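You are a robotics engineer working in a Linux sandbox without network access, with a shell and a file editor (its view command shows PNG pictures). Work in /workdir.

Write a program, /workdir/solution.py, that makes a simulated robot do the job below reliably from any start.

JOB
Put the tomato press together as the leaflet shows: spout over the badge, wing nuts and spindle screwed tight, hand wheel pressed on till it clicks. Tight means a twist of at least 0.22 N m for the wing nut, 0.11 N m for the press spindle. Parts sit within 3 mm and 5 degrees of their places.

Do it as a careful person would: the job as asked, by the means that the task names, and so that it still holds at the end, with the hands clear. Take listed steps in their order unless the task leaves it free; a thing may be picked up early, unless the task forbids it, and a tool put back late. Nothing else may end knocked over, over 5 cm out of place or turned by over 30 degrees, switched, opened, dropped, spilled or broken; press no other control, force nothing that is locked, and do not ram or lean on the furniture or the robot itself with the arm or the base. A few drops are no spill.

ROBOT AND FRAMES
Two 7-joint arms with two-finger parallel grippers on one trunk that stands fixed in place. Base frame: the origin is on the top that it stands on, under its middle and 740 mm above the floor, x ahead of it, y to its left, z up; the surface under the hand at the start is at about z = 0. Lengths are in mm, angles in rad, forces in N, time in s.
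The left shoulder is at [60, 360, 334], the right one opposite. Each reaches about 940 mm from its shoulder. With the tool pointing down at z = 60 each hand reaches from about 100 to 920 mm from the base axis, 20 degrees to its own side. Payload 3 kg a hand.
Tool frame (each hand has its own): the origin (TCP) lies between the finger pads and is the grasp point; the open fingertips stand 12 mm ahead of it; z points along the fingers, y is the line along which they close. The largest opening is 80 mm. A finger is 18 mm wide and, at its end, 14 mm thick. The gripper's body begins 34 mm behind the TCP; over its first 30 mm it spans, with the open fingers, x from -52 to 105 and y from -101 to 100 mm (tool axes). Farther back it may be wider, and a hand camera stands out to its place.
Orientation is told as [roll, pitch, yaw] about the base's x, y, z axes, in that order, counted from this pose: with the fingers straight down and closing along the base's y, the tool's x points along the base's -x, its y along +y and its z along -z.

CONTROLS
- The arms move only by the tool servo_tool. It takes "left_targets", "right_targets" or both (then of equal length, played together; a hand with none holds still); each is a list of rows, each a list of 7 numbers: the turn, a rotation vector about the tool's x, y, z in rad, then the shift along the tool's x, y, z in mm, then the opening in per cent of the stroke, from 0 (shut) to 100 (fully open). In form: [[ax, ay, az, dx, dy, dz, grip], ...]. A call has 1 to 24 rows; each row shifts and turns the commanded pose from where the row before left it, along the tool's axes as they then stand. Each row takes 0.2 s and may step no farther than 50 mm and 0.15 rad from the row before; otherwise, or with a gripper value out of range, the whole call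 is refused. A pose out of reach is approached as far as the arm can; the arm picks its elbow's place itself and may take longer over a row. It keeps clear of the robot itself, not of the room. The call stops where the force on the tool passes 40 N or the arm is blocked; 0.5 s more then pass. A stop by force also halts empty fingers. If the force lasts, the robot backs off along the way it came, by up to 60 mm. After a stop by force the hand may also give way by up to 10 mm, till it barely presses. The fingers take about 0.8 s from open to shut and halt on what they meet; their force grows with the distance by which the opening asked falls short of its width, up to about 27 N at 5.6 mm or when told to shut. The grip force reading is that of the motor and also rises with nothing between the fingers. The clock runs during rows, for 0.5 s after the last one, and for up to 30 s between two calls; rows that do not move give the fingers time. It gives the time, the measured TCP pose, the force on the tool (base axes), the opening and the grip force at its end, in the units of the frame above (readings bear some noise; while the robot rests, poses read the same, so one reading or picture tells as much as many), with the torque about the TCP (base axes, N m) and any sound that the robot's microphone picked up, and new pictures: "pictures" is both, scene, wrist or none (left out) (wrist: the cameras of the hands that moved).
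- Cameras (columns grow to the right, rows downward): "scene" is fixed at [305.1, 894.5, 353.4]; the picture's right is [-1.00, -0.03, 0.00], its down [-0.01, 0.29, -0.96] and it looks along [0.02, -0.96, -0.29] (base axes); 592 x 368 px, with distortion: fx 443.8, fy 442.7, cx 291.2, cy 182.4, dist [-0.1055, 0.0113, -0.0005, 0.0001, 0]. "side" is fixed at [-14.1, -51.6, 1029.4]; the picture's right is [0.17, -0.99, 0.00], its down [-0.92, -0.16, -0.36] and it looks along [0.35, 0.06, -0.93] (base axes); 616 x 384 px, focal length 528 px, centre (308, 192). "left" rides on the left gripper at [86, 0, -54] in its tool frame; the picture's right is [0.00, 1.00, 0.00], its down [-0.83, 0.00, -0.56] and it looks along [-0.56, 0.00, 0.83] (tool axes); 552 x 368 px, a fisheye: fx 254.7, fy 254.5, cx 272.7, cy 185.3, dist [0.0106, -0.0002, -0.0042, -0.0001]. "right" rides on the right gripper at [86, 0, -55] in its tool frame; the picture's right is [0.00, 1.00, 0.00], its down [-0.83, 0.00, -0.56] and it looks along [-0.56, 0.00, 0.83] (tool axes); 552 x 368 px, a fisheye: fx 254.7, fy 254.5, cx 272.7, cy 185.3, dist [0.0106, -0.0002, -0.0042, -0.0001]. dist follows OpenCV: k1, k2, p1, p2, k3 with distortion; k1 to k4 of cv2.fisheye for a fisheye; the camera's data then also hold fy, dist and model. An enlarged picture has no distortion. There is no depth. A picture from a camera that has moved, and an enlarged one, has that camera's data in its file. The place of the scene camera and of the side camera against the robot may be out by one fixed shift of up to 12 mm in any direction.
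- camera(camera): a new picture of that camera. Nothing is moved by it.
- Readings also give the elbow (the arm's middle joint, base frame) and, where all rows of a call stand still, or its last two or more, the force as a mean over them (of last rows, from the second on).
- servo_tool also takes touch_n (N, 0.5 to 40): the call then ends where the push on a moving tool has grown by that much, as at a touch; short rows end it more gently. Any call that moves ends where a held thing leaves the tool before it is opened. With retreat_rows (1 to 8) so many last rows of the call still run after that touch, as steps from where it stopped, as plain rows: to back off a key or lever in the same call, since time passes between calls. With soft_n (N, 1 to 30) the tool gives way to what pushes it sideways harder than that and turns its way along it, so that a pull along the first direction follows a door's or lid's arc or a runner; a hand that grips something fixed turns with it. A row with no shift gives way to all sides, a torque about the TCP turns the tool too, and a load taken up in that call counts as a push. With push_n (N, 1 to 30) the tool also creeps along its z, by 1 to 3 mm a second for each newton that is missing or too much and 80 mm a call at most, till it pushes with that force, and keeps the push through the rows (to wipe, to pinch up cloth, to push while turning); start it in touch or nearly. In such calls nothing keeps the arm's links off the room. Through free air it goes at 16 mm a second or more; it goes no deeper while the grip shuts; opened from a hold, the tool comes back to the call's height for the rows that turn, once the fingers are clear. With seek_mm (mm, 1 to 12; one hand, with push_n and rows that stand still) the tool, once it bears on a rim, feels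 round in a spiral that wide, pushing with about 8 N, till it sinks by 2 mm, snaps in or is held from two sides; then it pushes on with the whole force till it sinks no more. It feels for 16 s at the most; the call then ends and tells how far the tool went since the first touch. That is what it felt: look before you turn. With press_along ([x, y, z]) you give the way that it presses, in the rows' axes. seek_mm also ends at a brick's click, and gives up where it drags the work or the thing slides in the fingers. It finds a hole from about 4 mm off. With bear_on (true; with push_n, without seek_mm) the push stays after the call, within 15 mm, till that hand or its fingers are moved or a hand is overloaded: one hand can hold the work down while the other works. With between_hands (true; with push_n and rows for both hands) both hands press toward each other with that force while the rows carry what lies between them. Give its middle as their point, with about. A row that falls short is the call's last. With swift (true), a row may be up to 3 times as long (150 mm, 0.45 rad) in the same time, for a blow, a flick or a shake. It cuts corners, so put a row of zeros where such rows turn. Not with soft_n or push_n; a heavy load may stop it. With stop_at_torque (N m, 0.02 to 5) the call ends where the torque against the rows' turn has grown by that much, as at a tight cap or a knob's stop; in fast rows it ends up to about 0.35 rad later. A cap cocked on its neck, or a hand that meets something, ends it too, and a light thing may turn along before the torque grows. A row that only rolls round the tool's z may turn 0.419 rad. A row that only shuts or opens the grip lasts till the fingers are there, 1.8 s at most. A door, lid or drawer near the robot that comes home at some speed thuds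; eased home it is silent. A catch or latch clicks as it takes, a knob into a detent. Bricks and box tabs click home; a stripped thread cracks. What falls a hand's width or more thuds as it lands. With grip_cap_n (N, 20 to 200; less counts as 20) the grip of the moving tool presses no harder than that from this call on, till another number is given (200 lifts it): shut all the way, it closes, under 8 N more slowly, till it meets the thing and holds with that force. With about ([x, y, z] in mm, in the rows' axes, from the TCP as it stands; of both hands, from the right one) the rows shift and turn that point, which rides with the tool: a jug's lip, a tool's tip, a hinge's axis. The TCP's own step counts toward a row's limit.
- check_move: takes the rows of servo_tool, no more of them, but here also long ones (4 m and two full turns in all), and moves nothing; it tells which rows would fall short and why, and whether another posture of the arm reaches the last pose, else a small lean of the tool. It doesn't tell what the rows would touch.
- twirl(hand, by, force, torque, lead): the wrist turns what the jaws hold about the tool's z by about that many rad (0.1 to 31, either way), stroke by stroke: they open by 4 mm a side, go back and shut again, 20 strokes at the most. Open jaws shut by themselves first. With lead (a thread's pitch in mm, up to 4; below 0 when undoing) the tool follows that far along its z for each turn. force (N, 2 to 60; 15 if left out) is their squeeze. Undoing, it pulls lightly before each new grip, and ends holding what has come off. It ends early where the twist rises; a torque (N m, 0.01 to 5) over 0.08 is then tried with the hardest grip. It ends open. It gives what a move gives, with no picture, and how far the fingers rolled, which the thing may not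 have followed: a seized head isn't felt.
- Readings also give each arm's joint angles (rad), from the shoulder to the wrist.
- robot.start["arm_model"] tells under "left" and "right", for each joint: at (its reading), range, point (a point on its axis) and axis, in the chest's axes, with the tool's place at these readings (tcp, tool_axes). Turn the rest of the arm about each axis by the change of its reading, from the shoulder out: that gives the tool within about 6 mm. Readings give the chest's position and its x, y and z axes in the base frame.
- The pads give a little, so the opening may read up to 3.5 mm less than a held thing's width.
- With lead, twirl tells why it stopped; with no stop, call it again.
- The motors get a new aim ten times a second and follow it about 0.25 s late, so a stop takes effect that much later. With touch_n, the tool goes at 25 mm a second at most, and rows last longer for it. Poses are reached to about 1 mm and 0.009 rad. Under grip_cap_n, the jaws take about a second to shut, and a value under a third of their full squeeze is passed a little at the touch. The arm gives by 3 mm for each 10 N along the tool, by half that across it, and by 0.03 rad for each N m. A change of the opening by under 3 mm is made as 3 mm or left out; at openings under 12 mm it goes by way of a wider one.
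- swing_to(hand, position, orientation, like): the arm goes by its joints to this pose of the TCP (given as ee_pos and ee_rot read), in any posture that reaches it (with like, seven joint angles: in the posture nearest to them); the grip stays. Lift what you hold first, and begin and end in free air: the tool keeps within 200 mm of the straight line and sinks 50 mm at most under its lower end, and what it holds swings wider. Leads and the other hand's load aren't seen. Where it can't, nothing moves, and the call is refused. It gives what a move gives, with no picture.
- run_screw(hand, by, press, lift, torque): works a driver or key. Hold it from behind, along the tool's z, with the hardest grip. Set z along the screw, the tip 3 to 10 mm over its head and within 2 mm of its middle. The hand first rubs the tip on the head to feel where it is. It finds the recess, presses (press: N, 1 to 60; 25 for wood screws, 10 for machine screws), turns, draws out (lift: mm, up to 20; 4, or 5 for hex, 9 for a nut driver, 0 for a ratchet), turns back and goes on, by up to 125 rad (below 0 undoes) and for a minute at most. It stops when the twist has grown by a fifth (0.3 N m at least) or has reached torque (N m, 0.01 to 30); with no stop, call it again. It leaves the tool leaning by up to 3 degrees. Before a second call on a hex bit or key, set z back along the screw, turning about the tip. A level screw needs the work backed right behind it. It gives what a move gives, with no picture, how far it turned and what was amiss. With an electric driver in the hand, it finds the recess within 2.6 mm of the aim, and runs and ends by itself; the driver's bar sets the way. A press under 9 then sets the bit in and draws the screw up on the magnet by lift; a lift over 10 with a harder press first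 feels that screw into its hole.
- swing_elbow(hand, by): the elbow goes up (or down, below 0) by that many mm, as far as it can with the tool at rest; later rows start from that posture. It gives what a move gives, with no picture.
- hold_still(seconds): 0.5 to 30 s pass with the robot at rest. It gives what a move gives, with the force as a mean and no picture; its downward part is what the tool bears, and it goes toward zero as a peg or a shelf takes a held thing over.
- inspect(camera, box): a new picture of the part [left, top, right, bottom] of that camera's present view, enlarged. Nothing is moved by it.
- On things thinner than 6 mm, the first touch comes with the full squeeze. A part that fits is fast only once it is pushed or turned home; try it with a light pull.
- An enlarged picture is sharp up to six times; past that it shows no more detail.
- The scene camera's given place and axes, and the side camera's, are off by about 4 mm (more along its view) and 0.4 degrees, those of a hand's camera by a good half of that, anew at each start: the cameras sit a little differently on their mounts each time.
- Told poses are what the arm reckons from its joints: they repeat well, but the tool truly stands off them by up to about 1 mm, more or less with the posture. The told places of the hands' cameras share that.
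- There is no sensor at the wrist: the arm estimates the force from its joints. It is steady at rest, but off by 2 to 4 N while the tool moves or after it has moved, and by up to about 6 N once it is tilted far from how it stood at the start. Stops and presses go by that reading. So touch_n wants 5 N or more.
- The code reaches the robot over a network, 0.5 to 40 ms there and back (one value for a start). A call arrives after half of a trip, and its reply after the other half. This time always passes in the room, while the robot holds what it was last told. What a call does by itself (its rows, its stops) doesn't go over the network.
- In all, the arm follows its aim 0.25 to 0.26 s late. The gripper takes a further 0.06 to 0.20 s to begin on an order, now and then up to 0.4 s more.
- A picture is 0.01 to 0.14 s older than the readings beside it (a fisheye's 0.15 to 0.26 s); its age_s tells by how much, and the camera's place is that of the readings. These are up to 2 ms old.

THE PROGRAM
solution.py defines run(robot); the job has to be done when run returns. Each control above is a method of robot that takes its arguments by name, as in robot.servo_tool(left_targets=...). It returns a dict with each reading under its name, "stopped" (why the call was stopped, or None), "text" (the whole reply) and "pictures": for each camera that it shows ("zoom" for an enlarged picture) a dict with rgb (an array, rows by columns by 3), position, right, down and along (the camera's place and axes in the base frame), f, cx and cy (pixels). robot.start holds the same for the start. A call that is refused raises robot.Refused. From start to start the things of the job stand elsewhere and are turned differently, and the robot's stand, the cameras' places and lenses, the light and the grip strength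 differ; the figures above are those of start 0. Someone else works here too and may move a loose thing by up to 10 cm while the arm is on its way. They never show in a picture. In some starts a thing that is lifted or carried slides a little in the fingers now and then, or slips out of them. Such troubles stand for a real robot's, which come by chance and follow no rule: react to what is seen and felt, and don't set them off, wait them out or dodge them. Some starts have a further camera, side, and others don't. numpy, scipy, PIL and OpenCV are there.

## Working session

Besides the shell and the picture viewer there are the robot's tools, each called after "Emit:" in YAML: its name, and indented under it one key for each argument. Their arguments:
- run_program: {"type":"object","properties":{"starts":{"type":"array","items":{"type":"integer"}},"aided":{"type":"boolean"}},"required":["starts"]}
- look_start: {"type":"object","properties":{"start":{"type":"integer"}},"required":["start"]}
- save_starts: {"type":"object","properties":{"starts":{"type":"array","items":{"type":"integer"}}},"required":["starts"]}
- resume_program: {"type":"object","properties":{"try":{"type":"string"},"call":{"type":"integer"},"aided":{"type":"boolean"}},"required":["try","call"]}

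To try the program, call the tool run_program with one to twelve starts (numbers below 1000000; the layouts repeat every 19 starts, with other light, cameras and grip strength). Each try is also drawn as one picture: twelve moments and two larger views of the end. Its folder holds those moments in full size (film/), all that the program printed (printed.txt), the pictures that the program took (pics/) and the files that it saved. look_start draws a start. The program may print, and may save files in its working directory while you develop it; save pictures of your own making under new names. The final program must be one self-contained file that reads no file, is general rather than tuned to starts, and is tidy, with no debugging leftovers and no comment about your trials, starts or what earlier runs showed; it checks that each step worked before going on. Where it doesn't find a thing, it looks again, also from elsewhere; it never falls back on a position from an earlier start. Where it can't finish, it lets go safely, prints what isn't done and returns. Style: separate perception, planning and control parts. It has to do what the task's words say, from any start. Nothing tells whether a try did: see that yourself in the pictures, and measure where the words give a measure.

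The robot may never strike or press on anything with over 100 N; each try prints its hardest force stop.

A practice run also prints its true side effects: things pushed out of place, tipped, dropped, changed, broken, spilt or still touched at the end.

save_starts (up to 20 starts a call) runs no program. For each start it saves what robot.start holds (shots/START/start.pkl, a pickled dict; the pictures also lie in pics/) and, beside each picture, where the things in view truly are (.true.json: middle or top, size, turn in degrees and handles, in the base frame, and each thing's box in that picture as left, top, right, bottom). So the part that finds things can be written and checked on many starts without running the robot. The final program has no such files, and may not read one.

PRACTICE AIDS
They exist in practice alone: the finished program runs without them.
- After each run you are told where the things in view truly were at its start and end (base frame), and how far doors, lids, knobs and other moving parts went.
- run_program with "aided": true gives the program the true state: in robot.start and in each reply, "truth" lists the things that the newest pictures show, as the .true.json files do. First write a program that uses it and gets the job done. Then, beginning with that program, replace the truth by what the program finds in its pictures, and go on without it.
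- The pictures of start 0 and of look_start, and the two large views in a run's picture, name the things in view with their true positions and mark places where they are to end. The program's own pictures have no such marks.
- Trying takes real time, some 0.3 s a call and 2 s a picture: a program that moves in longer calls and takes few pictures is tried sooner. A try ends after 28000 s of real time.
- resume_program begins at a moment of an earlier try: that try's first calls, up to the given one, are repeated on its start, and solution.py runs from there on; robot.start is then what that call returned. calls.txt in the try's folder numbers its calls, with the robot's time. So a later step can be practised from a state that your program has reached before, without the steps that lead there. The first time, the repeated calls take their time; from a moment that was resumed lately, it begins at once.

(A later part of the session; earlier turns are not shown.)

```bash
cd /workdir; cat src/f_control.py src/h_task.py
```

```text
# ======================================================================================
# Control I: one arm's motions, grip and camera
# ======================================================================================

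TOUCH, BUMP = 7.0, 15.0    # forces (N) that end a careful move, and a move through what should be air


class Trouble(Exception):
    """A step that did not go as planned."""


class Arm:
    """Drives one arm and keeps track of its state and of what it holds."""

    ROW_SHIFT, ROW_TURN, ROW_ROLL, ROWS = 40.0, 0.14, 0.4, 24
    FIELD = np.array([[-180.0, -170.0], [180.0, 165.0]])    # the useful part of the fisheye picture

    def __init__(self, robot, side):
        self.robot, self.side = robot, side
        self.model = Kinematics(side, robot.start)
        self.load, self.grip, self.load_width, self.last_down = None, np.eye(4), 0.0, UP
        self.read(robot.start)
        self.opening = self.gap
        self.lens = robot.start["pictures"][side]
        self.told_mount = placed(CAMERA_MOUNT, apply(inverse(self.pose), self.lens["position"]))
        self.mount_error, self.wood = np.eye(4), np.zeros(2)

    def read(self, reply):
        def value(name):
            return np.array(reply[f"{self.side}_{name}"], float)

        self.reply = reply
        self.pose = pose_from_reading(value("ee_pos"), value("ee_rot"))
        self.joints, self.gap = value("joint angles"), float(value("finger_gap"))
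        self.force, self.torque = value("ft_force"), value("torque")
        if self.load and self.gap < self.load_width / 4:
            lost, self.load = self.load, None
            raise Trouble(f"the {lost.kind} slipped out of the fingers")

    def points(self):
        return hand_points(self.gap, self.load and self.load.shape, inverse(self.grip))

    def blockers(self, tool):
        held = [(self.load.shape, tool @ self.grip)] if self.load else []
        return [(FINGER, tool @ frame) for frame in finger_frames(self.gap)] + held

    def rows(self, rows, **options):
        """Play rows of (turn, shift) in the tool's axes. Returns why they were stopped, or None."""
        grip = float(np.clip(self.opening / FULL_GAP * 100, 0, 100))
        for first in range(0, len(rows), self.ROWS):
            targets = [[*map(float, row), grip] for row in rows[first:first + self.ROWS]]
            self.read(self.robot.servo_tool(**{self.side + "_targets": targets}, pictures="none", **options))
            if self.reply["stopped"]:
                return self.reply["stopped"]
        return None

    def move(self, *way, step=ROW_SHIFT, **options):
        """Straight moves of the tool from pose to pose. Returns why they were stopped, or None."""
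        rows = []
        for start, goal in zip((self.pose, *way), way):
            change = inverse(start) @ goal
            spin = rotation_vector(change)
            count = int(max(np.linalg.norm(change[:3, 3]) / step, np.linalg.norm(spin) / self.ROW_TURN)) + 1
            rows += [[*spin / count, *turn(-spin * k / count)[:3, :3] @ change[:3, 3] / count] for k in range(count)]
        return self.rows(rows, **options)

    def go(self, *way, **options):
        """The same through free air, where nothing should stop the tool."""
        stop = self.move(*way, **options)
        if stop or distance_between(self.pose, way[-1]) > 8:
            raise Trouble(f"the {self.side} hand did not get where it was sent ({stop or 'out of reach'})")

    def settle(self, goal, point=(0.0, 0.0, 0.0), tolerance=0.35, lean=0.012):
        """Go to a pose, and correct until the given point of the tool is where that pose has it."""
        self.go(goal, step=25.0)
        for _ in range(5):
            miss, leaning = apply(goal, point) - apply(self.pose, point), angle_between(self.pose, goal) > lean
            if np.linalg.norm(miss[:2]) < tolerance and abs(miss[2]) < 1.0 and not leaning:
                break
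            self.go(goal if leaning else moved(self.pose, 0.7 * miss))
        note("settle", _, miss, angle_between(self.pose, goal))

    def lower(self, distance, step, **options):
        """Straight down, or up, in rows of at most one step. Returns why that was stopped, or None."""
        count = int(abs(distance) / step) + 1
        return self.rows([[0, 0, 0, *(-distance / count * self.pose[2, :3])]] * count, **options)

    def feel_down(self, height, step, force=TOUCH):
        """Down to a height, going on after a touch as long as the tool gets deeper. Returns whether it got there."""
        for attempt in range(4):
            before = self.pose[2, 3]
            if before < height + 0.5 or not self.lower(before - height, 1.0 if attempt else step, touch_n=force):
                return True
            note("touch", self.pose[2, 3] - height, self.force)
            if before - self.pose[2, 3] < 1.5 or self.pose[2, 3] < height + 4 and step <= 1.0:
                break
        return False

    def swing(self, joints):
        """Go to a posture along the straight line in joint space, in short hops.
        Returns the posture to which the robot refused to go, or None."""
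        hops = int((np.abs(joints - self.joints) / [0.7, 0.7, 0.9, 0.7, 1.2, 1.2, 2.9]).max()) + 1
        for waypoint in np.linspace(self.joints, joints, hops + 1)[1:]:
            pose = self.model.tool(waypoint)
            try:
                self.read(self.robot.swing_to(hand=self.side, position=pose[:3, 3].tolist(),
                                              orientation=angles_of(pose).tolist(), like=waypoint.tolist()))
            except self.robot.Refused as refusal:
                note("refused", self.side, self.joints, waypoint, refusal)
                return waypoint
            if np.abs((self.joints - waypoint)[[1, 3, 5]]).max() > 0.05:
                note("swing off", self.side, waypoint, self.joints - waypoint, self.pose[:3, 3] - pose[:3, 3])
            if self.reply["stopped"]:
                raise Trouble(f"the {self.side} arm was stopped: {self.reply['stopped']}")
        return None

    def set_opening(self, opening, **options):
        self.opening = opening
        self.rows([[0.0] * 6], **options)

    def shut_gently(self, width):
        """Close the fingers on something of about this width, without knocking it."""
        steps = [*spaced(self.gap, max(width - 4, 0.0), 3.5)[1:], 0.0] if width > 12 else [0.0]
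        self.opening = 0.0
        targets = [[0.0] * 6 + [float(gap / FULL_GAP * 100)] for gap in steps]
        self.read(self.robot.servo_tool(**{self.side + "_targets": targets}, pictures="none"))

    def twirl(self, angle, pitch):
        """Spin what is between the fingers down its thread. Returns how far they rolled, and whether it stopped."""
        self.load = None
        self.read(self.robot.twirl(hand=self.side, by=min(angle, 31.0), force=15, lead=pitch, torque=0.3))
        self.opening = self.gap
        note("twirl", self.pose[:3, 3], self.gap, {k: v for k, v in self.reply.items() if k in ("fingers rolled", "strokes", "stopped")})
        return self.reply["fingers rolled"], bool(self.reply["stopped"])

    def twist(self):
        """The torque with which things resist a roll of the tool."""
        return -self.torque @ self.pose[:3, 2]

    def take(self, body, grip):
        """Note that the fingers hold this body, at this pose in the tool's frame."""
        self.load, self.grip, self.load_width, self.last_down = body, grip, self.gap, -self.pose[2, :3]

    def rest(self, seconds=0.5):
        self.read(self.robot.hold_still(seconds=seconds))

    def offsets_of(self, tool, points):
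        """Where points show in the hand camera's fisheye picture, from its centre."""
        local = apply(inverse(tool @ self.told_mount), points)
        angles = np.arctan2(np.hypot(local[..., 0], local[..., 1]), local[..., 2])
        return self.lens["f"] * angles[..., None] * unit(local[..., :2])

    def share_seen(self, tool, points, others):
        """The share of the points that the camera would show with the hand at this pose."""
        offsets, eye = self.offsets_of(tool, points), (tool @ self.told_mount)[:3, 3]
        seen = ((offsets > self.FIELD[0] + 10) & (offsets < self.FIELD[1] - 10)).all(1)
        for blocker in self.blockers(tool) + others:
            seen[seen] = ~hidden_by(*blocker, points[seen], eye)
        return seen.mean()

    def photo(self, points, margin):
        """An enlarged picture of the points and a margin around them. The arm should be at rest."""
        points = (np.reshape(points, (-1, 1, 3)) + margin * np.r_[np.eye(3), -np.eye(3)]).reshape(-1, 3)
        offsets = np.clip(self.offsets_of(self.pose, points), *self.FIELD)
        half = np.minimum(max(np.ptp(offsets, axis=0).max() / 2, 46), np.ptp(self.FIELD, axis=0) / 2)
        middle = np.clip((offsets.min(0) + offsets.max(0)) / 2, self.FIELD[0] + half, self.FIELD[1] - half)
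        return self.zoom(middle - half, middle + half)

    def zoom(self, low, high):
        """An enlarged picture of a part of the fisheye's, given by its corners' offsets from the centre."""
        frame = [int(v) for v in np.r_[low, high] + [self.lens["cx"], self.lens["cy"]] * 2]
        picture = self.robot.inspect(camera=self.side, box=frame)["pictures"]["zoom"]
        view = View(np.asarray(picture["rgb"]), camera_pose(picture) @ self.mount_error, picture["f"],
                    (picture["cx"] - 0.5, picture["cy"] - 0.5), self.blockers(self.pose))
        view.wood = self.wood
        return view

    def calibrate(self):
        """Find how the camera really sits on the hand, from pictures of the finger pads."""
        self.mount_error, shots = np.eye(4), []
        for gap in (24.0, 76.0):
            self.set_opening(gap)
            self.rest()
            for side in (-1, 1):
                view = self.photo(apply(self.pose, (0, side * (gap / 2 + 5), 2)), 21.0)
                view.pose = self.told_mount
                shots.append((view, pad_edges(self.gap, side)))
        error, support = true_mount(shots)
        note("mount", self.side, error[:3, 3], support)
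        if support > 0.6:
            self.mount_error = error
        return support > 0.6


# ======================================================================================
# The job, step by step
# ======================================================================================

class Assembler:
    """Carries out the leaflet's steps, and goes on from whatever it finds when one goes wrong."""

    ACTIONS_PER_STEP, TROUBLES_PER_STEP = 24, 6
    SEATED = 2.0    # a part that is seen within this height of its seat counts as seated

    def __init__(self, robot):
        self.scene = Scene()
        self.rig = Rig(robot, self.scene)
        self.observer = Observer(self.rig)
        self.handler = Handler(self.rig, self.observer)
        self.fastener = Fastener()

    def prepare(self):
        for arm in self.rig.arms.values():
            arm.move(placed(arm.pose, [430, max(arm.pose[1, 3], -350), 370]))
            for _ in range(3):
                if arm.calibrate():
                    break
                arm.move(moved(arm.pose, (-40, 0, 0)))
        self.observer.survey([fit.kind for fit in LEAFLET_STEPS])
        if not self.scene.built:
            raise Trouble("the base of the press is nowhere to be seen")

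    def carry_out(self, fit):
        troubles = 0
        for _ in range(self.ACTIONS_PER_STEP):
            try:
                done = self.advance(fit)
                if done:
                    return self.scene.build(done)
            except Trouble as trouble:
                troubles += 1
                print(f"{fit.kind}: {trouble}; looking again")
                note("TROUBLE", trouble)
                if troubles == self.TROUBLES_PER_STEP:
                    raise
                self.hands_up()
                self.observer.survey([fit.kind])
        raise Trouble(f"the {fit.kind} does not come to sit as it should")

    def advance(self, fit):
        """Do the next thing that this step needs. Returns the part once it is seen to be in place and fast."""
        holder = self.rig.holder()
        bodies = [holder.load] if holder else [body for body in self.scene.loose if body.kind == fit.kind]
        if not bodies:
            raise Trouble(f"no {fit.kind} is to be seen")
        body = min(bodies, key=lambda body: height_over_seat(body, fit, self.scene))
        height = math.inf if holder else height_over_seat(body, fit, self.scene)
        if height > fit.stand_off + self.SEATED:
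            return self.bring(fit, bodies)
        if fit.stand_off:
            return self.fasten(fit, body, height)
        arm = self.rig.working_arm()
        self.observer.go_above(arm, body)
        return self.check(arm, body, fit)

    def check(self, arm, body, fit):
        """Look at a part. Returns it if it is on its seat."""
        self.observer.examine(arm, body)
        note("CHECK", fit.kind, (inverse(self.scene.part(fit.mate).pose) @ body.pose)[:3, 3] - fit.seat, yaw_of(inverse(self.scene.built[0].pose) @ body.pose), height_over_seat(body, fit, self.scene))
        return body if height_over_seat(body, fit, self.scene) < self.SEATED else None

    def bring(self, fit, bodies):
        """Make one move toward the goal with the handiest of these parts."""
        goal, holder = goal_of(fit, self.scene), self.rig.holder()
        held = holder and (holder.side, Grasp(inverse(holder.grip), holder.gap + 1.0))
        plans = [(plan_move(body, goal, self.scene, self.rig.working_spaces(body), held), body) for body in bodies]
        plans = [plan for plan in plans if plan[0]]
        if not plans:
            raise Trouble(f"no way was found to take the {fit.kind} to its place")
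        move, body = min(plans, key=lambda plan: (plan[0].place is not goal, plan[0].cost))
        note("=====", fit.kind, move.side, "held" if held else body.middle, math.degrees(math.acos(-min(move.pick.grasp.pose[2, 2], 1) * .99999)), move.pick.grasp.width, move.cost, move.place is goal or move.put.part[:3, 3], move.pick.opening, move.put.opening, move.put.rise)
        arm = self.rig.take_turn(move.side)
        if not holder:
            tool = self.handler.approach(arm, body, move.pick)
            if tool is None:
                return None
            self.handler.pick(arm, body, move.pick, tool)
        if not self.handler.put(arm, move.put, move.place):
            return None
        if move.place is goal and goal.straight:
            return self.drive_home(arm, body, fit, move.put, fit.stand_off)
        self.handler.let_go(arm, move.put)
        return None

    def fasten(self, fit, body, height):
        """Take a part that has been started on its seat from above, and drive it on."""
        by_wings = fit.kind == "nut" and height < self.SEATED
        found = MovePlanner(body, self.rig.working_spaces(body), WING_FORK if by_wings else None).hold_from_above()
        if not found:
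            raise Trouble(f"neither hand gets above the {fit.kind}")
        note("===== fasten", fit.kind, height, found[0], found[1].cost, found[1].joints)
        arm, hold = self.rig.take_turn(found[0]), found[1]
        tool = self.handler.approach(arm, body, hold, keep_upright=True)
        if tool is None or abs(height_over_seat(body, fit, self.scene) - height) > self.SEATED:
            return None
        self.handler.reach(arm, body, tool)
        if by_wings:
            arm.set_opening(hold.grasp.width)
        else:
            self.handler.close_on(arm, body, hold.grasp)
        return self.drive_home(arm, body, fit, hold, height)

    def drive_home(self, arm, body, fit, hold, height):
        """Press, spin down or tighten the part in the fingers. Returns it if it is then fast on its seat."""
        fast = False
        if not fit.thread:
            fast = self.fastener.press(arm)
        elif height < self.SEATED:
            fast = self.fastener.tighten(arm, fit.thread)
        else:
            self.fastener.run_down(arm, fit.thread, height)
        sunk = upright(body.pose) @ shift(z=-height)
        body.pose = placed(arm.pose @ inverse(hold.grasp.pose), sunk[:3, 3])
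        if hold.grasp is WING_FORK[0]:
            body.pose = body.pose @ rot_z(FORK_LAG)
            arm.rows([[0, 0, -FORK_LAG / 3, 0, 0, 0]] * 3)
        self.handler.let_go(arm, hold._replace(opening=max(hold.opening, arm.opening)))
        return self.check(arm, body, fit) and fast and body

    def hands_up(self):
        """Open the fingers that hold no part, and lift both hands clear of everything."""
        for arm in self.rig.arms.values():
            if not arm.load and arm.opening < arm.gap - 1:
                arm.set_opening(min(arm.gap + 9, FULL_GAP))
            self.rig.rise(arm, self.rig.spaces(arm))

    def retire(self):
        """Lay down what is still held, and take both hands away."""
        self.hands_up()
        holder = self.rig.holder()
        if holder:
            body, spaces = holder.load, self.rig.working_spaces(holder.load)
            planner = MovePlanner(body, spaces)
            planner.start_in_hand(holder.side, Grasp(inverse(holder.grip), holder.gap + 1.0))
            move = planner.any_move(spots_for(body, self.scene, spaces["left"].heights))
            if move and self.handler.put(self.rig.take_turn(move.side), move.put, move.place):
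                self.handler.let_go(holder, move.put)
        for arm in self.rig.arms.values():
            self.rig.park(arm)


def run(robot):
    robot = Counted(robot)    # DEV
    assembler, steps = Assembler(robot), list(LEAFLET_STEPS)
    try:
        assembler.prepare()
        while steps:
            save_state(steps[0].kind, assembler.rig)    # DEV
            assembler.carry_out(steps[0])
            steps.pop(0)
        print("The press is put together.")
    except (Trouble, robot.Refused) as trouble:
        print(f"Stopped, as {trouble}. Not done: {', '.join(fit.kind for fit in steps)}.")
    try:
        assembler.retire()
    except (Trouble, robot.Refused) as trouble:
        print(f"The hands could not be taken away, as {trouble}.")
```

```bash
cd /workdir; cat src/g_skills.py; cat dev/log.py dev/r1.py dev/mk.py dev/l.sh
```

```text
# ======================================================================================
# Control II: both arms among the things on the table
# ======================================================================================

TALLEST_LOOSE_THING = 160.0


class Rig:
    """Moves the arms without collisions."""

    def __init__(self, robot, scene):
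        self.scene = scene
        self.arms = {side: Arm(robot, side) for side in SIDES}

    def other(self, arm):
        return self.arms["left" if arm.side == "right" else "right"]

    def holder(self):
        """The arm that has a part in its fingers, if any."""
        return next((arm for arm in self.arms.values() if arm.load), None)

    def heights(self, without=()):
        """Until the leaflet has been seen, the far part of the table is kept clear of."""
        heights = HeightMap(self.scene.bodies([*without, *(arm.load for arm in self.arms.values())]))
        heights = heights if self.scene.built else heights.raised(TALLEST_LOOSE_THING, 100.0)
        return heights if self.scene.others else heights.raised(SHAPES["leaflet"].high[2] + 7, 540.0)

    def space(self, arm, heights=None, other_joints=None):
        other = self.other(arm)
        return FreeSpace(heights or self.heights(), self.scene.walls, arm.model, other.model,
                         other.joints if other_joints is None else other_joints)

    def spaces(self, arm):
        """The arm's free space if loose things might stand anywhere, and as they were last seen."""
        heights = self.heights()
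        return self.space(arm, heights.raised(TALLEST_LOOSE_THING, 100.0)), self.space(arm, heights)

    def working_spaces(self, body):
        """Each arm's free space for handling this part, with the other arm parked."""
        heights = self.heights([body])
        return {side: self.space(arm, heights, parking_for(self.other(arm).model, self.scene))
                for side, arm in self.arms.items()}

    def rise(self, arm, spaces):
        """Lift the hand straight up to where it may travel."""
        for _ in range(3):
            for space in spaces:
                top = space.above(arm.joints, arm.points())
                if top is arm.joints:
                    return
                if top is not None:
                    return arm.go(arm.model.tool(top))
            arm.go(moved(arm.pose, 40 * UP), touch_n=BUMP)

    def cross(self, arm, joints, spaces):
        """Swing from one posture over the things to another one."""
        points = arm.points()
        for _ in range(5):
            usable = (s for s in spaces if s.travel_free([arm.joints, joints], points, 7.0, -math.inf).all())
            path = next(filter(None, (space.path(arm.joints, joints, points) for space in usable)), None)
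            if path is None:
                break
            refused = next((r for r in map(arm.swing, path) if r is not None), None)
            if refused is None:
                return
            arm.model.shunned.append(refused)
            if spaces[-1].way_free(arm.joints, [arm.pose, arm.model.tool(refused)], points):
                arm.move(arm.model.tool(refused))
            if not spaces[-1].welcome(joints)[0]:
                if distance_between(arm.pose, arm.model.tool(joints)) < 5:
                    return
                break
        raise Trouble(f"the {arm.side} arm finds no way to where it is needed")

    def travel(self, arm, joints):
        """Take the arm to a posture: up, across, and down with care."""
        spaces = self.spaces(arm)
        self.rise(arm, spaces)
        top = spaces[0].above(joints, arm.points())
        self.cross(arm, joints if top is None else top, spaces)
        if distance_between(arm.pose, arm.model.tool(joints)) > 8:
            arm.go(arm.model.tool(joints), step=10.0, touch_n=BUMP)

    def is_parked(self, arm):
        return np.abs(arm.joints - parking_for(arm.model, self.scene)).max() < 0.2

    def park(self, arm):
        if not self.is_parked(arm):
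            self.travel(arm, parking_for(arm.model, self.scene))

    def working_arm(self):
        return min(self.arms.values(), key=self.is_parked)

    def take_turn(self, side):
        """The arm of that side, with the other one out of its way."""
        self.park(self.other(self.arms[side]))
        return self.arms[side]


# ======================================================================================
# Control III: going to look
# ======================================================================================

class Observer:
    """Takes the pictures that tell where things are, and keeps the scene up to date."""

    # The lines across the table along which each hand looks, at first and when something is missing.
    LANES = [{"left": 290, "right": -220}, {"left": 120, "right": -380}, {"left": 440, "right": -50}]
    TABLE_FRAMES = (((-180, -165), (45, 60)), ((-45, -165), (180, 60)))
    ROOM_FRAMES = (((-180, -170), (180, 70)),)
    STEPS_ASIDE = [(0, 0, 0)] + [(reach * math.cos(a), reach * math.sin(a), lift)
                                 for a in circle_of(12) for reach in (45, 80) for lift in (0, 30, 70)]

    def __init__(self, rig):
        self.rig, self.scene = rig, rig.scene

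    def _look_from(self, arm, eye, aim, frames):
        joints = self.rig.spaces(arm)[0].lookout(eye, aim, arm.joints, arm.points())
        if joints is None:
            return []
        self.rig.travel(arm, joints)
        arm.rest()
        return [arm.zoom(*frame) for frame in frames]

    def _sweep(self, side, y):
        """Pictures of a strip of the table from three places, and one of the room behind it."""
        arm = self.rig.take_turn(side)
        if not arm.load:
            arm.set_opening(FULL_GAP)
        views = [view for eye in ((450, y, 420), (210, y + 110, 420), (210, y - 110, 420))
                 for view in self._look_from(arm, eye, (325, y, 0), self.TABLE_FRAMES)]
        wide = [] if self.scene.others else self._look_from(arm, (230, y - 60, 450), (600, y - 170, 50), self.ROOM_FRAMES)
        if views and not arm.wood.any():
            arm.wood[:] = wood_chroma(views)
        return views, wide

    def survey(self, wanted):
        """Look over the whole table, and from more places until the press and the wanted kinds of part are found."""
        views, wide_views = [], []
        holder = self.rig.holder()
        for lanes in self.LANES:
            for side in sorted(SIDES, key=lambda s: self.rig.is_parked(self.rig.arms[s])):
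                near, wide = self._sweep(side, lanes[side])
                views, wide_views = views + near, wide_views + wide
            if wide_views:
                read_walls(self.scene, views + wide_views)
            press_found = read_table(self.scene, views, wide_views, holder and holder.load)
            note("survey", [(b.kind, b.middle.round()) for b in self.scene.bodies()])
            if press_found and set(wanted) <= {body.kind for body in self.scene.loose}:
                return

    def close_views(self, arm, subjects, margin, others):
        """Pictures of each subject (some points) from two places near the hand's pose, to which it returns."""
        home, space, hand = arm.pose, self.rig.space(arm), arm.points()
        points = np.concatenate([subject[::len(subject) // 40 + 1] for subject in subjects])
        poses = [moved(home, step) for step in self.STEPS_ASIDE]
        ways = [[home, placed(home, [*home[:2, 3], pose[2, 3]]), pose] for pose in poses]
        sights = unit([(pose @ CAMERA_MOUNT)[:3, 3] - points.mean(0) for pose in poses])
        shares = np.array([arm.share_seen(pose, points, others) for pose in poses])
        merits = shares / (shares.max() + 0.01) + 0.3 * sights[:, 2] - 0.002 * np.array(self.STEPS_ASIDE)[:, 2]
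        merits[0] += 0.1
        pairs = merits + merits[:, None] + 1.6 * np.minimum(np.arccos(np.clip(sights @ sights.T, -1, 1)), 0.5)
        free = functools.lru_cache(None)(lambda k: k == 0 or space.way_free(arm.joints, ways[k], hand))
        ranked = (divmod(k, len(poses)) for k in np.argsort(-pairs, axis=None))
        views = []
        for k in sorted(set(next(pair for pair in ranked if free(pair[0]) and free(pair[1]))), reverse=True):
            if k:
                arm.go(*ways[k][1:])
            arm.rest()
            views += [arm.photo(subject, margin) for subject in subjects]
            if k:
                arm.go(*ways[k][1::-1])
        return views

    def locate_press(self, views, others=()):
        """Fit the press as it is built so far to close views. Returns how well they confirm it."""
        shape, pose = self.scene.press_shape(), self.scene.built[0].pose
        found, support = best_fit(shape, pose, views, (1e-4, 1e-4, 0.02, 3, 3, 2), others)
        self.scene.shift_press(found @ inverse(pose))
        note("press", found[:3, 3], yaw_of(found), "moved", found[:3, 3] - pose[:3, 3], support)
        return support

    def locate_support(self, arm, hold, place):
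        """Measure where the thing is onto which the held part is to go."""
        support, shape = place.support, arm.load.shape
        middles = [(x, 0, 0) for x in COLUMNS] if arm.load.kind == "crossbar" else [(0, 0, 0)]
        radius = 5.0 if arm.load.kind in ("crossbar", "sleeve", "washer", "nut", "button") else shape.high[0] + 8
        ring = np.array([(radius * math.cos(a), radius * math.sin(a), place.entry + 1) for a in circle_of(12)])
        others = self.scene.blockers([arm.load, support])
        views = self.close_views(arm, [apply(hold.part, ring + middle) for middle in middles], 22.0, others)
        doubt, widest = (1e-4, 1e-4, 0.01, 3, 3, 2), 3.0
        if support in self.scene.built:
            if self.locate_press(views) < 0.35:
                show(views, self.scene.blockers([arm.load]))
                raise Trouble("the press is not where it was")
            doubt, widest = (1e-4, 1e-4, 0.005, 1, 1, 0.7), 1.5
        others = self.scene.blockers([arm.load, support])
        pose, _ = best_fit(support.shape, support.pose, views, doubt, others, widest=widest)
        note("support", support.kind, pose[:3, 3], "moved", pose[:3, 3] - support.pose[:3, 3], _)
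        show(views, [(support.shape, pose)], others)
        support.pose = pose

    def go_above(self, arm, body):
        """Bring a hand that points sideways to where its camera looks down on a part."""
        if arm.pose[2, 2] > -0.8:
            space, points = self.rig.space(arm), arm.points()
            found = (space.lookout(body.middle + (x, 0, 190), body.middle, arm.joints, points) for x in (50, -50, 110))
            joints = next((joints for joints in found if joints is not None), None)
            if joints is not None:
                self.rig.travel(arm, joints)

    def examine(self, arm, body):
        """Measure a loose part's pose from close by; if it is on the press, the press's too."""
        mark = LOOKS[body.kind].mark or body.shape
        subject = np.concatenate([body.surface(9.0), apply(body.pose, mark.surface(2.0 if mark is not body.shape else 9.0))])
        views = self.close_views(arm, [subject], 14.0, self.scene.blockers())
        if self.scene.built[0].covers(body.middle) and body.middle[2] > BASE_TOP:
            self.locate_press(views, [(body.shape, body.pose)])
        area = body.middle[:2] + np.array([[-1], [1]]) * (15 + body.shape.reach / 3)
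        match = Search(body.kind, views, self.scene, area, without=[body]).close_up(body.pose)
        note("examine", body.kind, match.body.middle, tilt_of(match.body.pose), "moved", match.body.middle - body.middle, match.likeness)
        show(views, [(body.shape, match.body.pose)], self.scene.blockers([body]))
        if match.likeness < PLAUSIBLE + 0.1:
            raise Trouble(f"the {body.kind} is not where it was")
        body.pose = match.body.pose

    def measure_grip(self, arm):
        """Measure how the held part sits in the fingers."""
        body = arm.load
        arm.rest()
        view = arm.photo(apply(arm.pose @ arm.grip, body.shape.surface(9.0)), 8.0)
        view.pose, view.blockers = inverse(arm.pose) @ view.pose, arm.blockers(np.eye(4))[:2]
        grip, support = held_pose(body.shape, arm.grip, view, [arm.last_down, -arm.pose[2, :3]])
        note("grip", body.kind, arm.gap, grip[:3, 3] - arm.grip[:3, 3], rotation_vector(grip @ inverse(arm.grip)), support)
        show([view], [(body.shape, grip)])
        arm.grip, arm.last_down = grip, -arm.pose[2, :3]


# ======================================================================================
# Control IV: taking and placing parts
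# ======================================================================================

class Handler:
    """Picks parts up and sets them down."""

    def __init__(self, rig, observer):
        self.rig, self.scene, self.observer = rig, rig.scene, observer

    def approach(self, arm, body, hold, keep_upright=False):
        """Hover over a part and look at it. Returns the tool's pose for the grip, or None if the part
        lies so differently that the grip has to be planned again."""
        arm.set_opening(hold.opening)
        self.rig.travel(arm, hold.hover)
        self.observer.examine(arm, body)
        if not keep_upright:
            self.scene.set_down(body)
        tool = nearest_alike(body.kind, upright(body.pose) if keep_upright else body.pose, hold.part) @ hold.grasp.pose
        miss = (tool - hold.tool)[:3, 3] * [1, 1, 0.7]
        if np.linalg.norm(miss) < 3.5 and angle_between(tool, hold.tool) < 0.1:
            return tool
        note("replan", miss, angle_between(tool, hold.tool))
        return None

    def reach(self, arm, body, tool):
        """Bring the open fingers down around a part."""
        arm.settle(moved(tool, 22 * UP), tolerance=0.6, lean=0.02)
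        stop = arm.lower(arm.pose[2, 3] - tool[2, 3] + 0.2, 2.0, touch_n=TOUCH + 1)
        note("down", bool(stop), arm.pose[:3, 3] - tool[:3, 3], arm.force)
        if arm.pose[2, 3] > tool[2, 3] + 3:
            raise Trouble(f"the fingers met something on their way to the {body.kind}")
        if stop:
            arm.lower(-0.8, 1.0)

    def close_on(self, arm, body, grasp):
        arm.shut_gently(grasp.width)
        note("shut", arm.gap, arm.force)
        if abs(arm.gap + 0.5 - grasp.width) > min(0.5 * grasp.width, 5.0):
            raise Trouble(f"the fingers did not close on the {body.kind} as they should")

    def pick(self, arm, body, hold, tool):
        hover = arm.pose[2, 3]
        self.reach(arm, body, tool)
        self.close_on(arm, body, hold.grasp)
        arm.take(body, moved(inverse(arm.pose) @ tool, (0, -(inverse(arm.pose) @ tool)[1, 3], 0)) @ inverse(hold.grasp.pose))
        arm.lower(-12.0, 4.0)
        arm.go(placed(arm.pose, [*arm.pose[:2, 3], hover]), step=20.0)
        self.observer.measure_grip(arm)

    def insert(self, arm, target, hold, place):
        """Lower the held part onto its seat by feel. Returns whether it got there."""
        tool = target @ inverse(arm.grip)
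        arm.settle(moved(tool, (place.entry + 5) * UP), arm.grip[:3, 3], lean=0.008)
        end = hold.rise if place.drop else -3.0
        for height, step in ((max(place.entry - 5, 4), 1.0), (4 + hold.rise, 4.0), (end, 1.0)):
            if not arm.feel_down(tool[2, 3] + height, step):
                break
        note("inserted", apply(arm.pose, arm.grip[:3, 3]) - target[:3, 3], arm.force, arm.torque)
        return arm.pose[2, 3] < tool[2, 3] + hold.rise + 3.0

    def put(self, arm, hold, place):
        """Take the held part to a place and seat it there, still holding it.
        Returns False if it has shifted in the fingers so far that the move has to be planned again."""
        if has_shifted(arm.grip, hold):
            return False
        self.rig.travel(arm, hold.hover)
        hover, frame = arm.pose, place.support or Body(arm.load.kind, hold.part)
        seat = inverse(frame.pose) @ hold.part
        for _ in range(3):
            if place.support:
                self.observer.locate_support(arm, hold, place)
            self.observer.measure_grip(arm)
            if has_shifted(arm.grip, hold):
                return False
            hold = hold._replace(part=frame.pose @ seat)
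            if self.insert(arm, hold.part, hold, place):
                arm.load.pose = hold.part
                return True
            arm.go(placed(arm.pose, [*arm.pose[:2, 3], hover[2, 3]]), hover, step=10.0)
        raise Trouble(f"the {arm.load.kind} does not go into its place")

    def let_go(self, arm, hold):
        arm.load = None
        arm.set_opening(hold.opening)
        note("open", arm.gap, arm.force)
        arm.lower(-12.0, 4.0)
        arm.go(placed(arm.pose, [*arm.pose[:2, 3], arm.model.tool(hold.hover)[2, 3]]), step=25.0)


def has_shifted(grip, hold):
    """Whether a part sits in the fingers so differently that the hand may lack room."""
    change = grip @ hold.grasp.pose
    return np.linalg.norm(change[:3, 3]) > 2.5 or np.linalg.norm(rotation_vector(change)) > 0.07


class Fastener:
    """Screws or presses a part home. The hand is on it already, in line with it."""

    TWIST_RESERVE = 3.0    # the wrist's torque is only an estimate, and includes the fingers' rubbing
    PRESS_FORCE = 26.0

    @staticmethod
    def run_down(arm, thread, height):
        """Spin a part down its thread until it stops, or should long have done so."""
        angle = 2 * math.pi * (height / thread.pitch + 2)
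        while angle > 0.5:
            rolled, stopped = arm.twirl(angle, thread.pitch)
            angle = 0.0 if stopped or rolled < 0.1 else angle - rolled

    def tighten(self, arm, thread):
        """One stroke in small steps, until the part resists hard enough. Returns whether it does."""
        arm.rest()
        twists = [arm.twist()]
        for _ in range(64):
            if arm.rows([[0, 0, 0.05, 0, 0, 0]]) or arm.model.slack(arm.joints) < 0.03:
                break
            twists.append(arm.twist())
            if twists[-1] - twists[0] > self.TWIST_RESERVE * thread.tight:
                break
        note("tighten", np.array(twists) - twists[0], arm.gap)
        return twists[-1] - twists[0] > self.TWIST_RESERVE * thread.tight

    def press(self, arm):
        """Push straight down until the part clicks. Returns whether it did."""
        for _ in range(2):
            arm.rows([[0.0] * 6] * 20, push_n=self.PRESS_FORCE)
            note("press", arm.pose[:3, 3], arm.force, arm.reply["text"][-300:])
            if "click" in arm.reply["text"]:
                return True
        return False


import pickle as _pk, time as _tm, os as _os
np.set_printoptions(suppress=True,linewidth=220,precision=2,floatmode='fixed')
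_L=dict(f=None,n=0,calls=0,t=0,robot=None)
def note(*a):
    if _L['f'] is None: _L['f']=open('log.txt','w')
    print('[%d]'%_L['calls'],*[('%.3f'%x if isinstance(x,float) else x) for x in a],file=_L['f'],flush=True)
def show(views,items,others=()):
    names={id(v):k for k,v in SHAPES.items()};names[id(FINGER)]='finger';nm=lambda L:[(names[id(s)],p) for s,p in L]
    _pk.dump(([(int(v.rgb.sum()),v.pose,v.focal,v.centre,nm(v.blockers),v.wood) for v in views],nm(items),nm(others)),open('d%03d_%d_%s.pkl'%(_L['n']+1,_L['calls'],names[id(items[0][0])]),'wb'))
    for v in views:
        im=v.rgb[:,:,::-1].astype(np.float32);g=200/max(np.percentile(im,97),1)
        im=np.clip(255*(im*g/255)**0.75,0,255).astype(np.uint8).copy()
        for sh,pose in items:
            p,t=visible_edges(sh,pose,v,others)
            for u in v.project(apply(pose,p)): cv2.circle(im,(int(round(u[0]*16)),int(round(u[1]*16))),14,(0,255,0),-1,cv2.LINE_AA,4)
        _L['n']+=1;cv2.imwrite('s%03d_%d.jpg'%(_L['n'],_L['calls']),im)
class Counted:
    def __init__(s,r,first=0): s.r=r;s.start=r.start;s.Refused=r.Refused;_L['calls']=first;s.last=r.start
    def fill(s):
        s.start=dict(s.start);s.start['pictures']={k:s.r.camera(camera=k)['pictures'][k] for k in SIDES};_L['calls']+=2;return s
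    def __getattr__(s,k):
        f=getattr(s.r,k)
        def g(**kw):
            _L['calls']+=1
            r=f(**kw)
            if 'left_ee_pos' in r: s.last=r
            st=[l for l in r.get('text','').split('\n') if l.startswith('stops so far') or 'sound' in l.lower() or 'heard' in l.lower()]
            if st and st!=_L.get('st'): note('  REPLY',st)
            if st: _L['st']=st
            for t in r.get('truth',[]):
                key=(t['name'],*t['centre'],t['yaw'] if t['name'].split()[-1] in('base','basin','nut','crossbar','spindle') else 0,t.get('tilt'))
                if key not in _L.setdefault('seen',set()):
                    if _L['calls']>60: note('    TRUTH',*key)
                    _L['seen'].add(key)
            if _L.get('g') is None: _L['g']=open('moves.txt','w')
            side=kw.get('hand') or kw.get('camera') or ('left' if 'left_targets' in kw else 'right' if 'right_targets' in kw else None)
            if side in SIDES and k!='inspect' and side+'_ee_pos' in r: print(_L['calls'],k[:5],side[0],len(kw.get(side+'_targets',())),*[np.array(r[side+'_'+x]) for x in ('ee_pos','ee_rot','joint angles','ft_force')],r[side+'_finger_gap'],{a:b for a,b in kw.items() if a[-2:] in('_n','mm') or a=='stop_at_torque'} or '',(r['stopped'] or '')[:70],[l for l in r['text'].split('\n') if 'sound' in l.lower() or 'heard' in l.lower()] or '',file=_L['g'],flush=True)
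            return r
        return g
def tell(robot,kinds=None):
    r=robot.camera(camera='side')
    for t in r.get('truth',[]):
        if kinds is None or any(k in t['name'] for k in kinds): note('  TRUTH',t['name'],t['centre'],t['yaw'],t['tilt'],t.get('foot_top_z'))
def save_state(tag,rig,extra=None):
    sc=rig.scene;f=lambda L:[(b.kind,b.pose,b.seat) for b in L]
    _pk.dump(dict(calls=_L['calls'],loose=f(sc.loose),built=f(sc.built),boards=f(sc.boards),others=f(sc.others),walls=sc.walls,extra=extra,
        arms={s:dict(mount_error=a.mount_error,wood=a.wood,opening=a.opening,grip=a.grip,load_width=a.load_width,load=sc.loose.index(a.load) if a.load else None) for s,a in rig.arms.items()}),open('state_%04d_%s.pkl'%(_L['calls'],tag),'wb'))
def load_state(rig,S):
    sc=rig.scene
    def f(L):
        out=[Body(k,p) for k,p,_ in L]
        for b,x in zip(out,L): b.seat=x[2]
        return out
    sc.loose,sc.built,sc.boards,sc.others,sc.walls=f(S['loose']),f(S['built']),f(S['boards']),f(S['others']),S['walls']
    for s,a in rig.arms.items():
        for k,v in S['arms'][s].items(): setattr(a,k,v)
        a.load=None if a.load is None else sc.loose[a.load]
def run(robot):
    robot=Counted(robot,STATE['calls']).fill();A=Assembler(robot);load_state(A.rig,STATE)
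    tell(robot,['nut','spindle','wheel','washer'])
    for fit in LEAFLET_STEPS[globals().get('FIRST',len(A.scene.built)-1):globals().get('LAST',14)]:
        save_state(fit.kind,A.rig);A.carry_out(fit)
    A.retire();tell(robot)
"""mk.py state.pkl extra.py: solution.py that resumes from a saved state"""
import sys,glob,base64,pickle
src=''.join(open(f).read() for f in sorted(glob.glob('src/*.py'))+['dev/log.py'])
raw=open(sys.argv[1],'rb').read()
src+='\nimport base64\nSTATE=_pk.loads(base64.b64decode(%r))\n'%base64.b64encode(raw).decode()
src+='''def resumed(robot):
    robot=Counted(robot,STATE['calls']).fill();sc=Scene();rig=Rig(robot,sc);load_state(rig,STATE);ob=Observer(rig)
    return robot,sc,rig,ob,Handler(rig,ob)
'''
open('solution.py','w').write(src+''.join(open(f).read() for f in sys.argv[2:]))
compile(open('solution.py').read(),'s','exec');print('call',pickle.loads(raw)['calls'])
#!/bin/bash
# l.sh run [from call] : compact log
cat /workdir/runs/$1*/log.txt | sed 's/np.float64//g;s/array//g;s/  */ /g;s/\[ /[/g;s/stopped in row \([0-9]*\) ([a-z]* hand): the force on the tool changed /touch\1/' | awk -v f=${2:-0} -F'[][]' '$2>=f' | grep -vE "^\[[0-9]+\] (survey|edge|leaflet|drying board|peg board|mount) " | cut -c1-${W:-170}
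```

```bash
cd /workdir; ls runs | tail -8; ls runs/033*/ | grep -v jpg | grep -v pkl; cat runs/033*/printed.txt | tail -20; W=200 dev/l.sh 033 | tail -60
```

```text
026_start23
027_start23
028_start23
029_start23
030_start23
031_start23
032_start23
033_start23
calls.txt
film
film.png
log.txt
moves.txt
pics
printed.txt
solution.py
  File "<frozen runpy>", line 203, in _run_module_as_main
  File "<frozen runpy>", line 88, in _run_code
  File "solution.py", line 2633, in run
    save_state(fit.kind,A.rig);A.carry_out(fit)
                               ~~~~~~~~~~~^^^^^
  File "solution.py", line 2433, in carry_out
    done = self.advance(fit)
  File "solution.py", line 2455, in advance
    return self.bring(fit, bodies)
           ~~~~~~~~~~^^^^^^^^^^^^^
  File "solution.py", line 2480, in bring
    tool = self.handler.approach(arm, body, move.pick)
  File "solution.py", line 2283, in approach
    self.observer.examine(arm, body)
    ~~~~~~~~~~~~~~~~~~~~~^^^^^^^^^^^
  File "solution.py", line 2253, in examine
    raise Trouble(f"the {body.kind} is not where it was")
<run_path>.Trouble: the spindle is not where it was
[849] TRUTH washer 366.000 103.000 221.000 0 1
[849] TRUTH press spindle 297.000 57.000 227.000 -124.000 1
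[850] TRUTH press crossbar 367.000 17.000 214.000 35.000 1
[850] TRUTH washer 435.000 63.000 221.000 0 1
[850] TRUTH press spindle 367.000 17.000 227.000 -124.000 1
[851] TRUTH press crossbar 367.000 17.000 215.000 35.000 1
[851] TRUTH press spindle 366.000 17.000 227.000 -124.000 1
[852] TRUTH draining disc 299.000 57.000 33.000 0 0
[853] TRUTH press crossbar 298.000 57.000 215.000 35.000 1
[854] TRUTH press crossbar 298.000 58.000 214.000 35.000 1
[854] TRUTH washer 366.000 104.000 221.000 0 1
[854] TRUTH press spindle 298.000 58.000 227.000 -124.000 1
[855] press [297.93 58.72 -1.45] -1.652 moved [-0.11 1.12 -1.84] 0.453
[855] support crossbar [298.15 60.16 124.93] moved [0.34 1.37 -0.02] 0.104
[857] grip spindle 23.400 [-0.14 -0.11 1.12] [-0.00 -0.00 0.00] 0.597
[858] TRUTH press crossbar 297.000 60.000 176.000 34.000 0
[858] TRUTH washer 365.000 105.000 181.000 0 0
[858] TRUTH press spindle 297.000 59.000 188.000 -125.000 0
[859] TRUTH press crossbar 297.000 59.000 176.000 34.000 0
[860] TRUTH press crossbar 298.000 59.000 176.000 34.000 0
[860] TRUTH washer 366.000 105.000 181.000 0 0
[860] TRUTH press spindle 298.000 59.000 189.000 -125.000 0
[861] TRUTH press crossbar 297.000 59.000 175.000 34.000 1
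[861] TRUTH washer 366.000 105.000 180.000 0 1
[861] TRUTH press spindle 298.000 59.000 188.000 -125.000 1
[861] settle 3 [-0.14 -0.19 0.25] 0.007
[862] TRUTH press crossbar 297.000 59.000 172.000 34.000 0
[862] TRUTH washer 366.000 105.000 177.000 0 0
[862] TRUTH press spindle 297.000 59.000 184.000 -125.000 0
[863] TRUTH press crossbar 297.000 59.000 165.000 34.000 0
[863] TRUTH washer 366.000 105.000 170.000 0 0
[863] TRUTH press spindle 297.000 59.000 177.000 -125.000 0
[863] inserted [0.14 -0.01 -3.15] [1.70 0.20 -3.70] [0.04 0.07 -0.04]
[864] TRUTH juice basin 286.000 58.000 31.000 -95.000 0
[864] TRUTH pierced drum 299.000 57.000 55.000 0 0
[864] TRUTH press crossbar 422.000 20.000 20.000 -91.000 90
[864] TRUTH column sleeve 304.000 139.000 73.000 0 0
[864] TRUTH washer 446.000 -125.000 10.000 0 180
[864] TRUTH press spindle 409.000 20.000 20.000 89.000 90
[864] twirl [297.20 59.70 188.00] 0.000 {'stopped': 'the grip shut on nothing', 'fingers rolled': 2.443, 'strokes': 2}
[865] open 36.000 [1.70 1.00 -0.20]
[875] press [297.73 58.43 -1.08] -1.652 moved [-0.21 -0.29 0.37] 0.390
[875] examine spindle [306.84 41.73 153.61] 1.329 moved [8.28 -18.22 3.79] 0.328
[875] TROUBLE the spindle is not where it was
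[908] spindle [((0.26), ([436.00, 634.00, 12.00]), 81), ((0.3), ([282.00, 513.00, 8.00]), 87)]
[935] spindle [((0.38), ([620.00, -172.00, 13.00]), 113), ((0.31), ([275.00, 513.00, 6.00]), 77)]
[935] TROUBLE no way was found to take the spindle to its place
[967] base [((0.72), ([297.00, 58.00, 77.00]), 0)]
[967] spindle [((0.43), ([617.00, -167.00, 16.00]), 109), ((0.25), ([312.00, 560.00, 13.00]), 77)]
[967] TROUBLE no way was found to take the spindle to its place
[998] base [((0.73), ([297.00, 58.00, 77.00]), 0)]
[998] spindle [((0.44), ([617.00, -167.00, 17.00]), 110), ((0.25), ([312.00, 560.00, 13.00]), 77)]
[998] ===== spindle right [616.62 -167.03 18.30] 139.815 23.926231 6.638 [439.84 -215.05 37.39] 35.92623 35.92623 0.000
[1007] examine spindle [615.22 -164.80 18.64] 1.917 moved [-1.40 2.24 0.34] 0.070
[1007] TROUBLE the spindle is not where it was
[1038] base [((0.71), ([297.00, 57.00, 77.00]), 0)]
[1038] spindle [((0.44), ([617.00, -167.00, 17.00]), 110), ((0.29), ([283.00, 512.00, 9.00]), 86)]
[1038] ===== spindle right [616.80 -167.34 18.34] 142.050 23.761702 7.804 [439.86 -215.99 37.81] 35.761703 35.761703 0.000
[1047] examine spindle [613.80 -163.52 18.80] 1.851 moved [-3.00 3.82 0.46] 0.082
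[1047] TROUBLE the spindle is not where it was
```

```bash
cd /workdir; grep -n twirl runs/03[0-3]*/moves.txt runs/029*/moves.txt | cut -c1-330 | tail -20; cat dev/sub.py
```

```text
runs/030_start23/moves.txt:16:714 twirl r 0 [289.30 -24.80 171.80] [-0.01 -0.00 -0.40] [-0.33 -0.51  1.39  2.65  0.76  0.76  0.83] [ 0.10 -1.70  0.30] 61.7   
runs/030_start23/moves.txt:17:716 twirl r 0 [290.10 -24.60 168.90] [-0.01  0.01 -0.48] [ 0.07 -0.18  0.94  2.69  0.28  0.59  1.24] [-0.20 -1.20  0.20] 61.7   
runs/030_start23/moves.txt:18:718 twirl r 0 [289.90 -24.60 163.10] [-0.02  0.00 -1.54] [-0.30 -0.34  1.34  2.66  0.59  0.66  2.08] [-0.80 -1.60  0.50] 61.7   
runs/030_start23/moves.txt:19:720 twirl r 0 [289.80 -24.70 162.60] [-0.01  0.02 -0.51] [ 0.02 -0.17  0.99  2.69  0.30  0.57  1.26] [-0.60 -1.60  0.50] 62.4  the twist at the wrist rose to the torque asked for 
runs/031_start23/moves.txt:13:748 twirl r 0 [291.20 -26.80 159.30] [-0.01  0.01 -1.16] [-0.20 -0.24  1.23  2.68  0.43  0.59  1.81] [-5.10 -5.80  2.60] 14.2  the force on the tool passed its limit at 40 N (the readings are from  
runs/031_start23/moves.txt:14:749 twirl r 0 [290.40 -25.60 159.20] [-0.00  0.01 -0.56] [-0.02 -0.17  1.03  2.69  0.30  0.55  1.31] [-0.30 -2.00  0.40] 43.6   
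runs/031_start23/moves.txt:15:750 twirl r 0 [290.90 -26.30 156.20] [-0.00  0.01 -1.02] [-0.10 -0.17  1.11  2.70  0.32  0.54  1.76] [-1.40 -1.20  1.20] 20.1  the grip shut on nothing 
runs/031_start23/moves.txt:16:751 twirl r 0 [290.80 -25.90 156.10] [ 0.00  0.00 -1.48] [-0.30 -0.29  1.35  2.68  0.53  0.59  2.06] [-1.10 -1.10  0.70] 32.3   
runs/033_start23/moves.txt:113:817 twirl l 0 [296.70  58.70 186.20] [-0.00  0.00  1.89] [ 1.00 -0.23 -0.10  2.77 -0.04  0.61 -3.46] [1.20 0.50 0.20] 37.0   
runs/033_start23/moves.txt:114:818 twirl l 0 [297.40  57.90 181.20] [0.01 0.00 2.06] [ 0.96 -0.22 -0.06  2.77 -0.01  0.59 -3.32] [ 2.70 -0.10  0.90] 36.0   
runs/033_start23/moves.txt:115:819 twirl l 0 [296.70  57.90 179.80] [ 0.01 -0.01 -2.65] [ 0.76 -0.21  0.15  2.77  0.08  0.59 -1.81] [ 1.10  0.00 -1.20] 36.6  the twist at the wrist rose to the torque asked for 
runs/033_start23/moves.txt:144:864 twirl l 0 [297.20  59.70 188.00] [-0.03 -0.01 -1.92] [ 0.71 -0.24  0.20  2.75  0.11  0.64 -1.10] [ 1.70  1.00 -0.10] 0.0  the grip shut on nothing 
def sub(f,*pairs):
    s=open(f).read()
    for a,b in zip(pairs[::2],pairs[1::2]):
        assert a in s,(f,a)
        s=s.replace(a,b,1)
    open(f,'w').write(s)
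def cut(f,a,b,new):
    s=open(f).read();i=s.index(a);j=s.index(b,i) if b else len(s)
    open(f,'w').write(s[:i]+new+s[j:])
```

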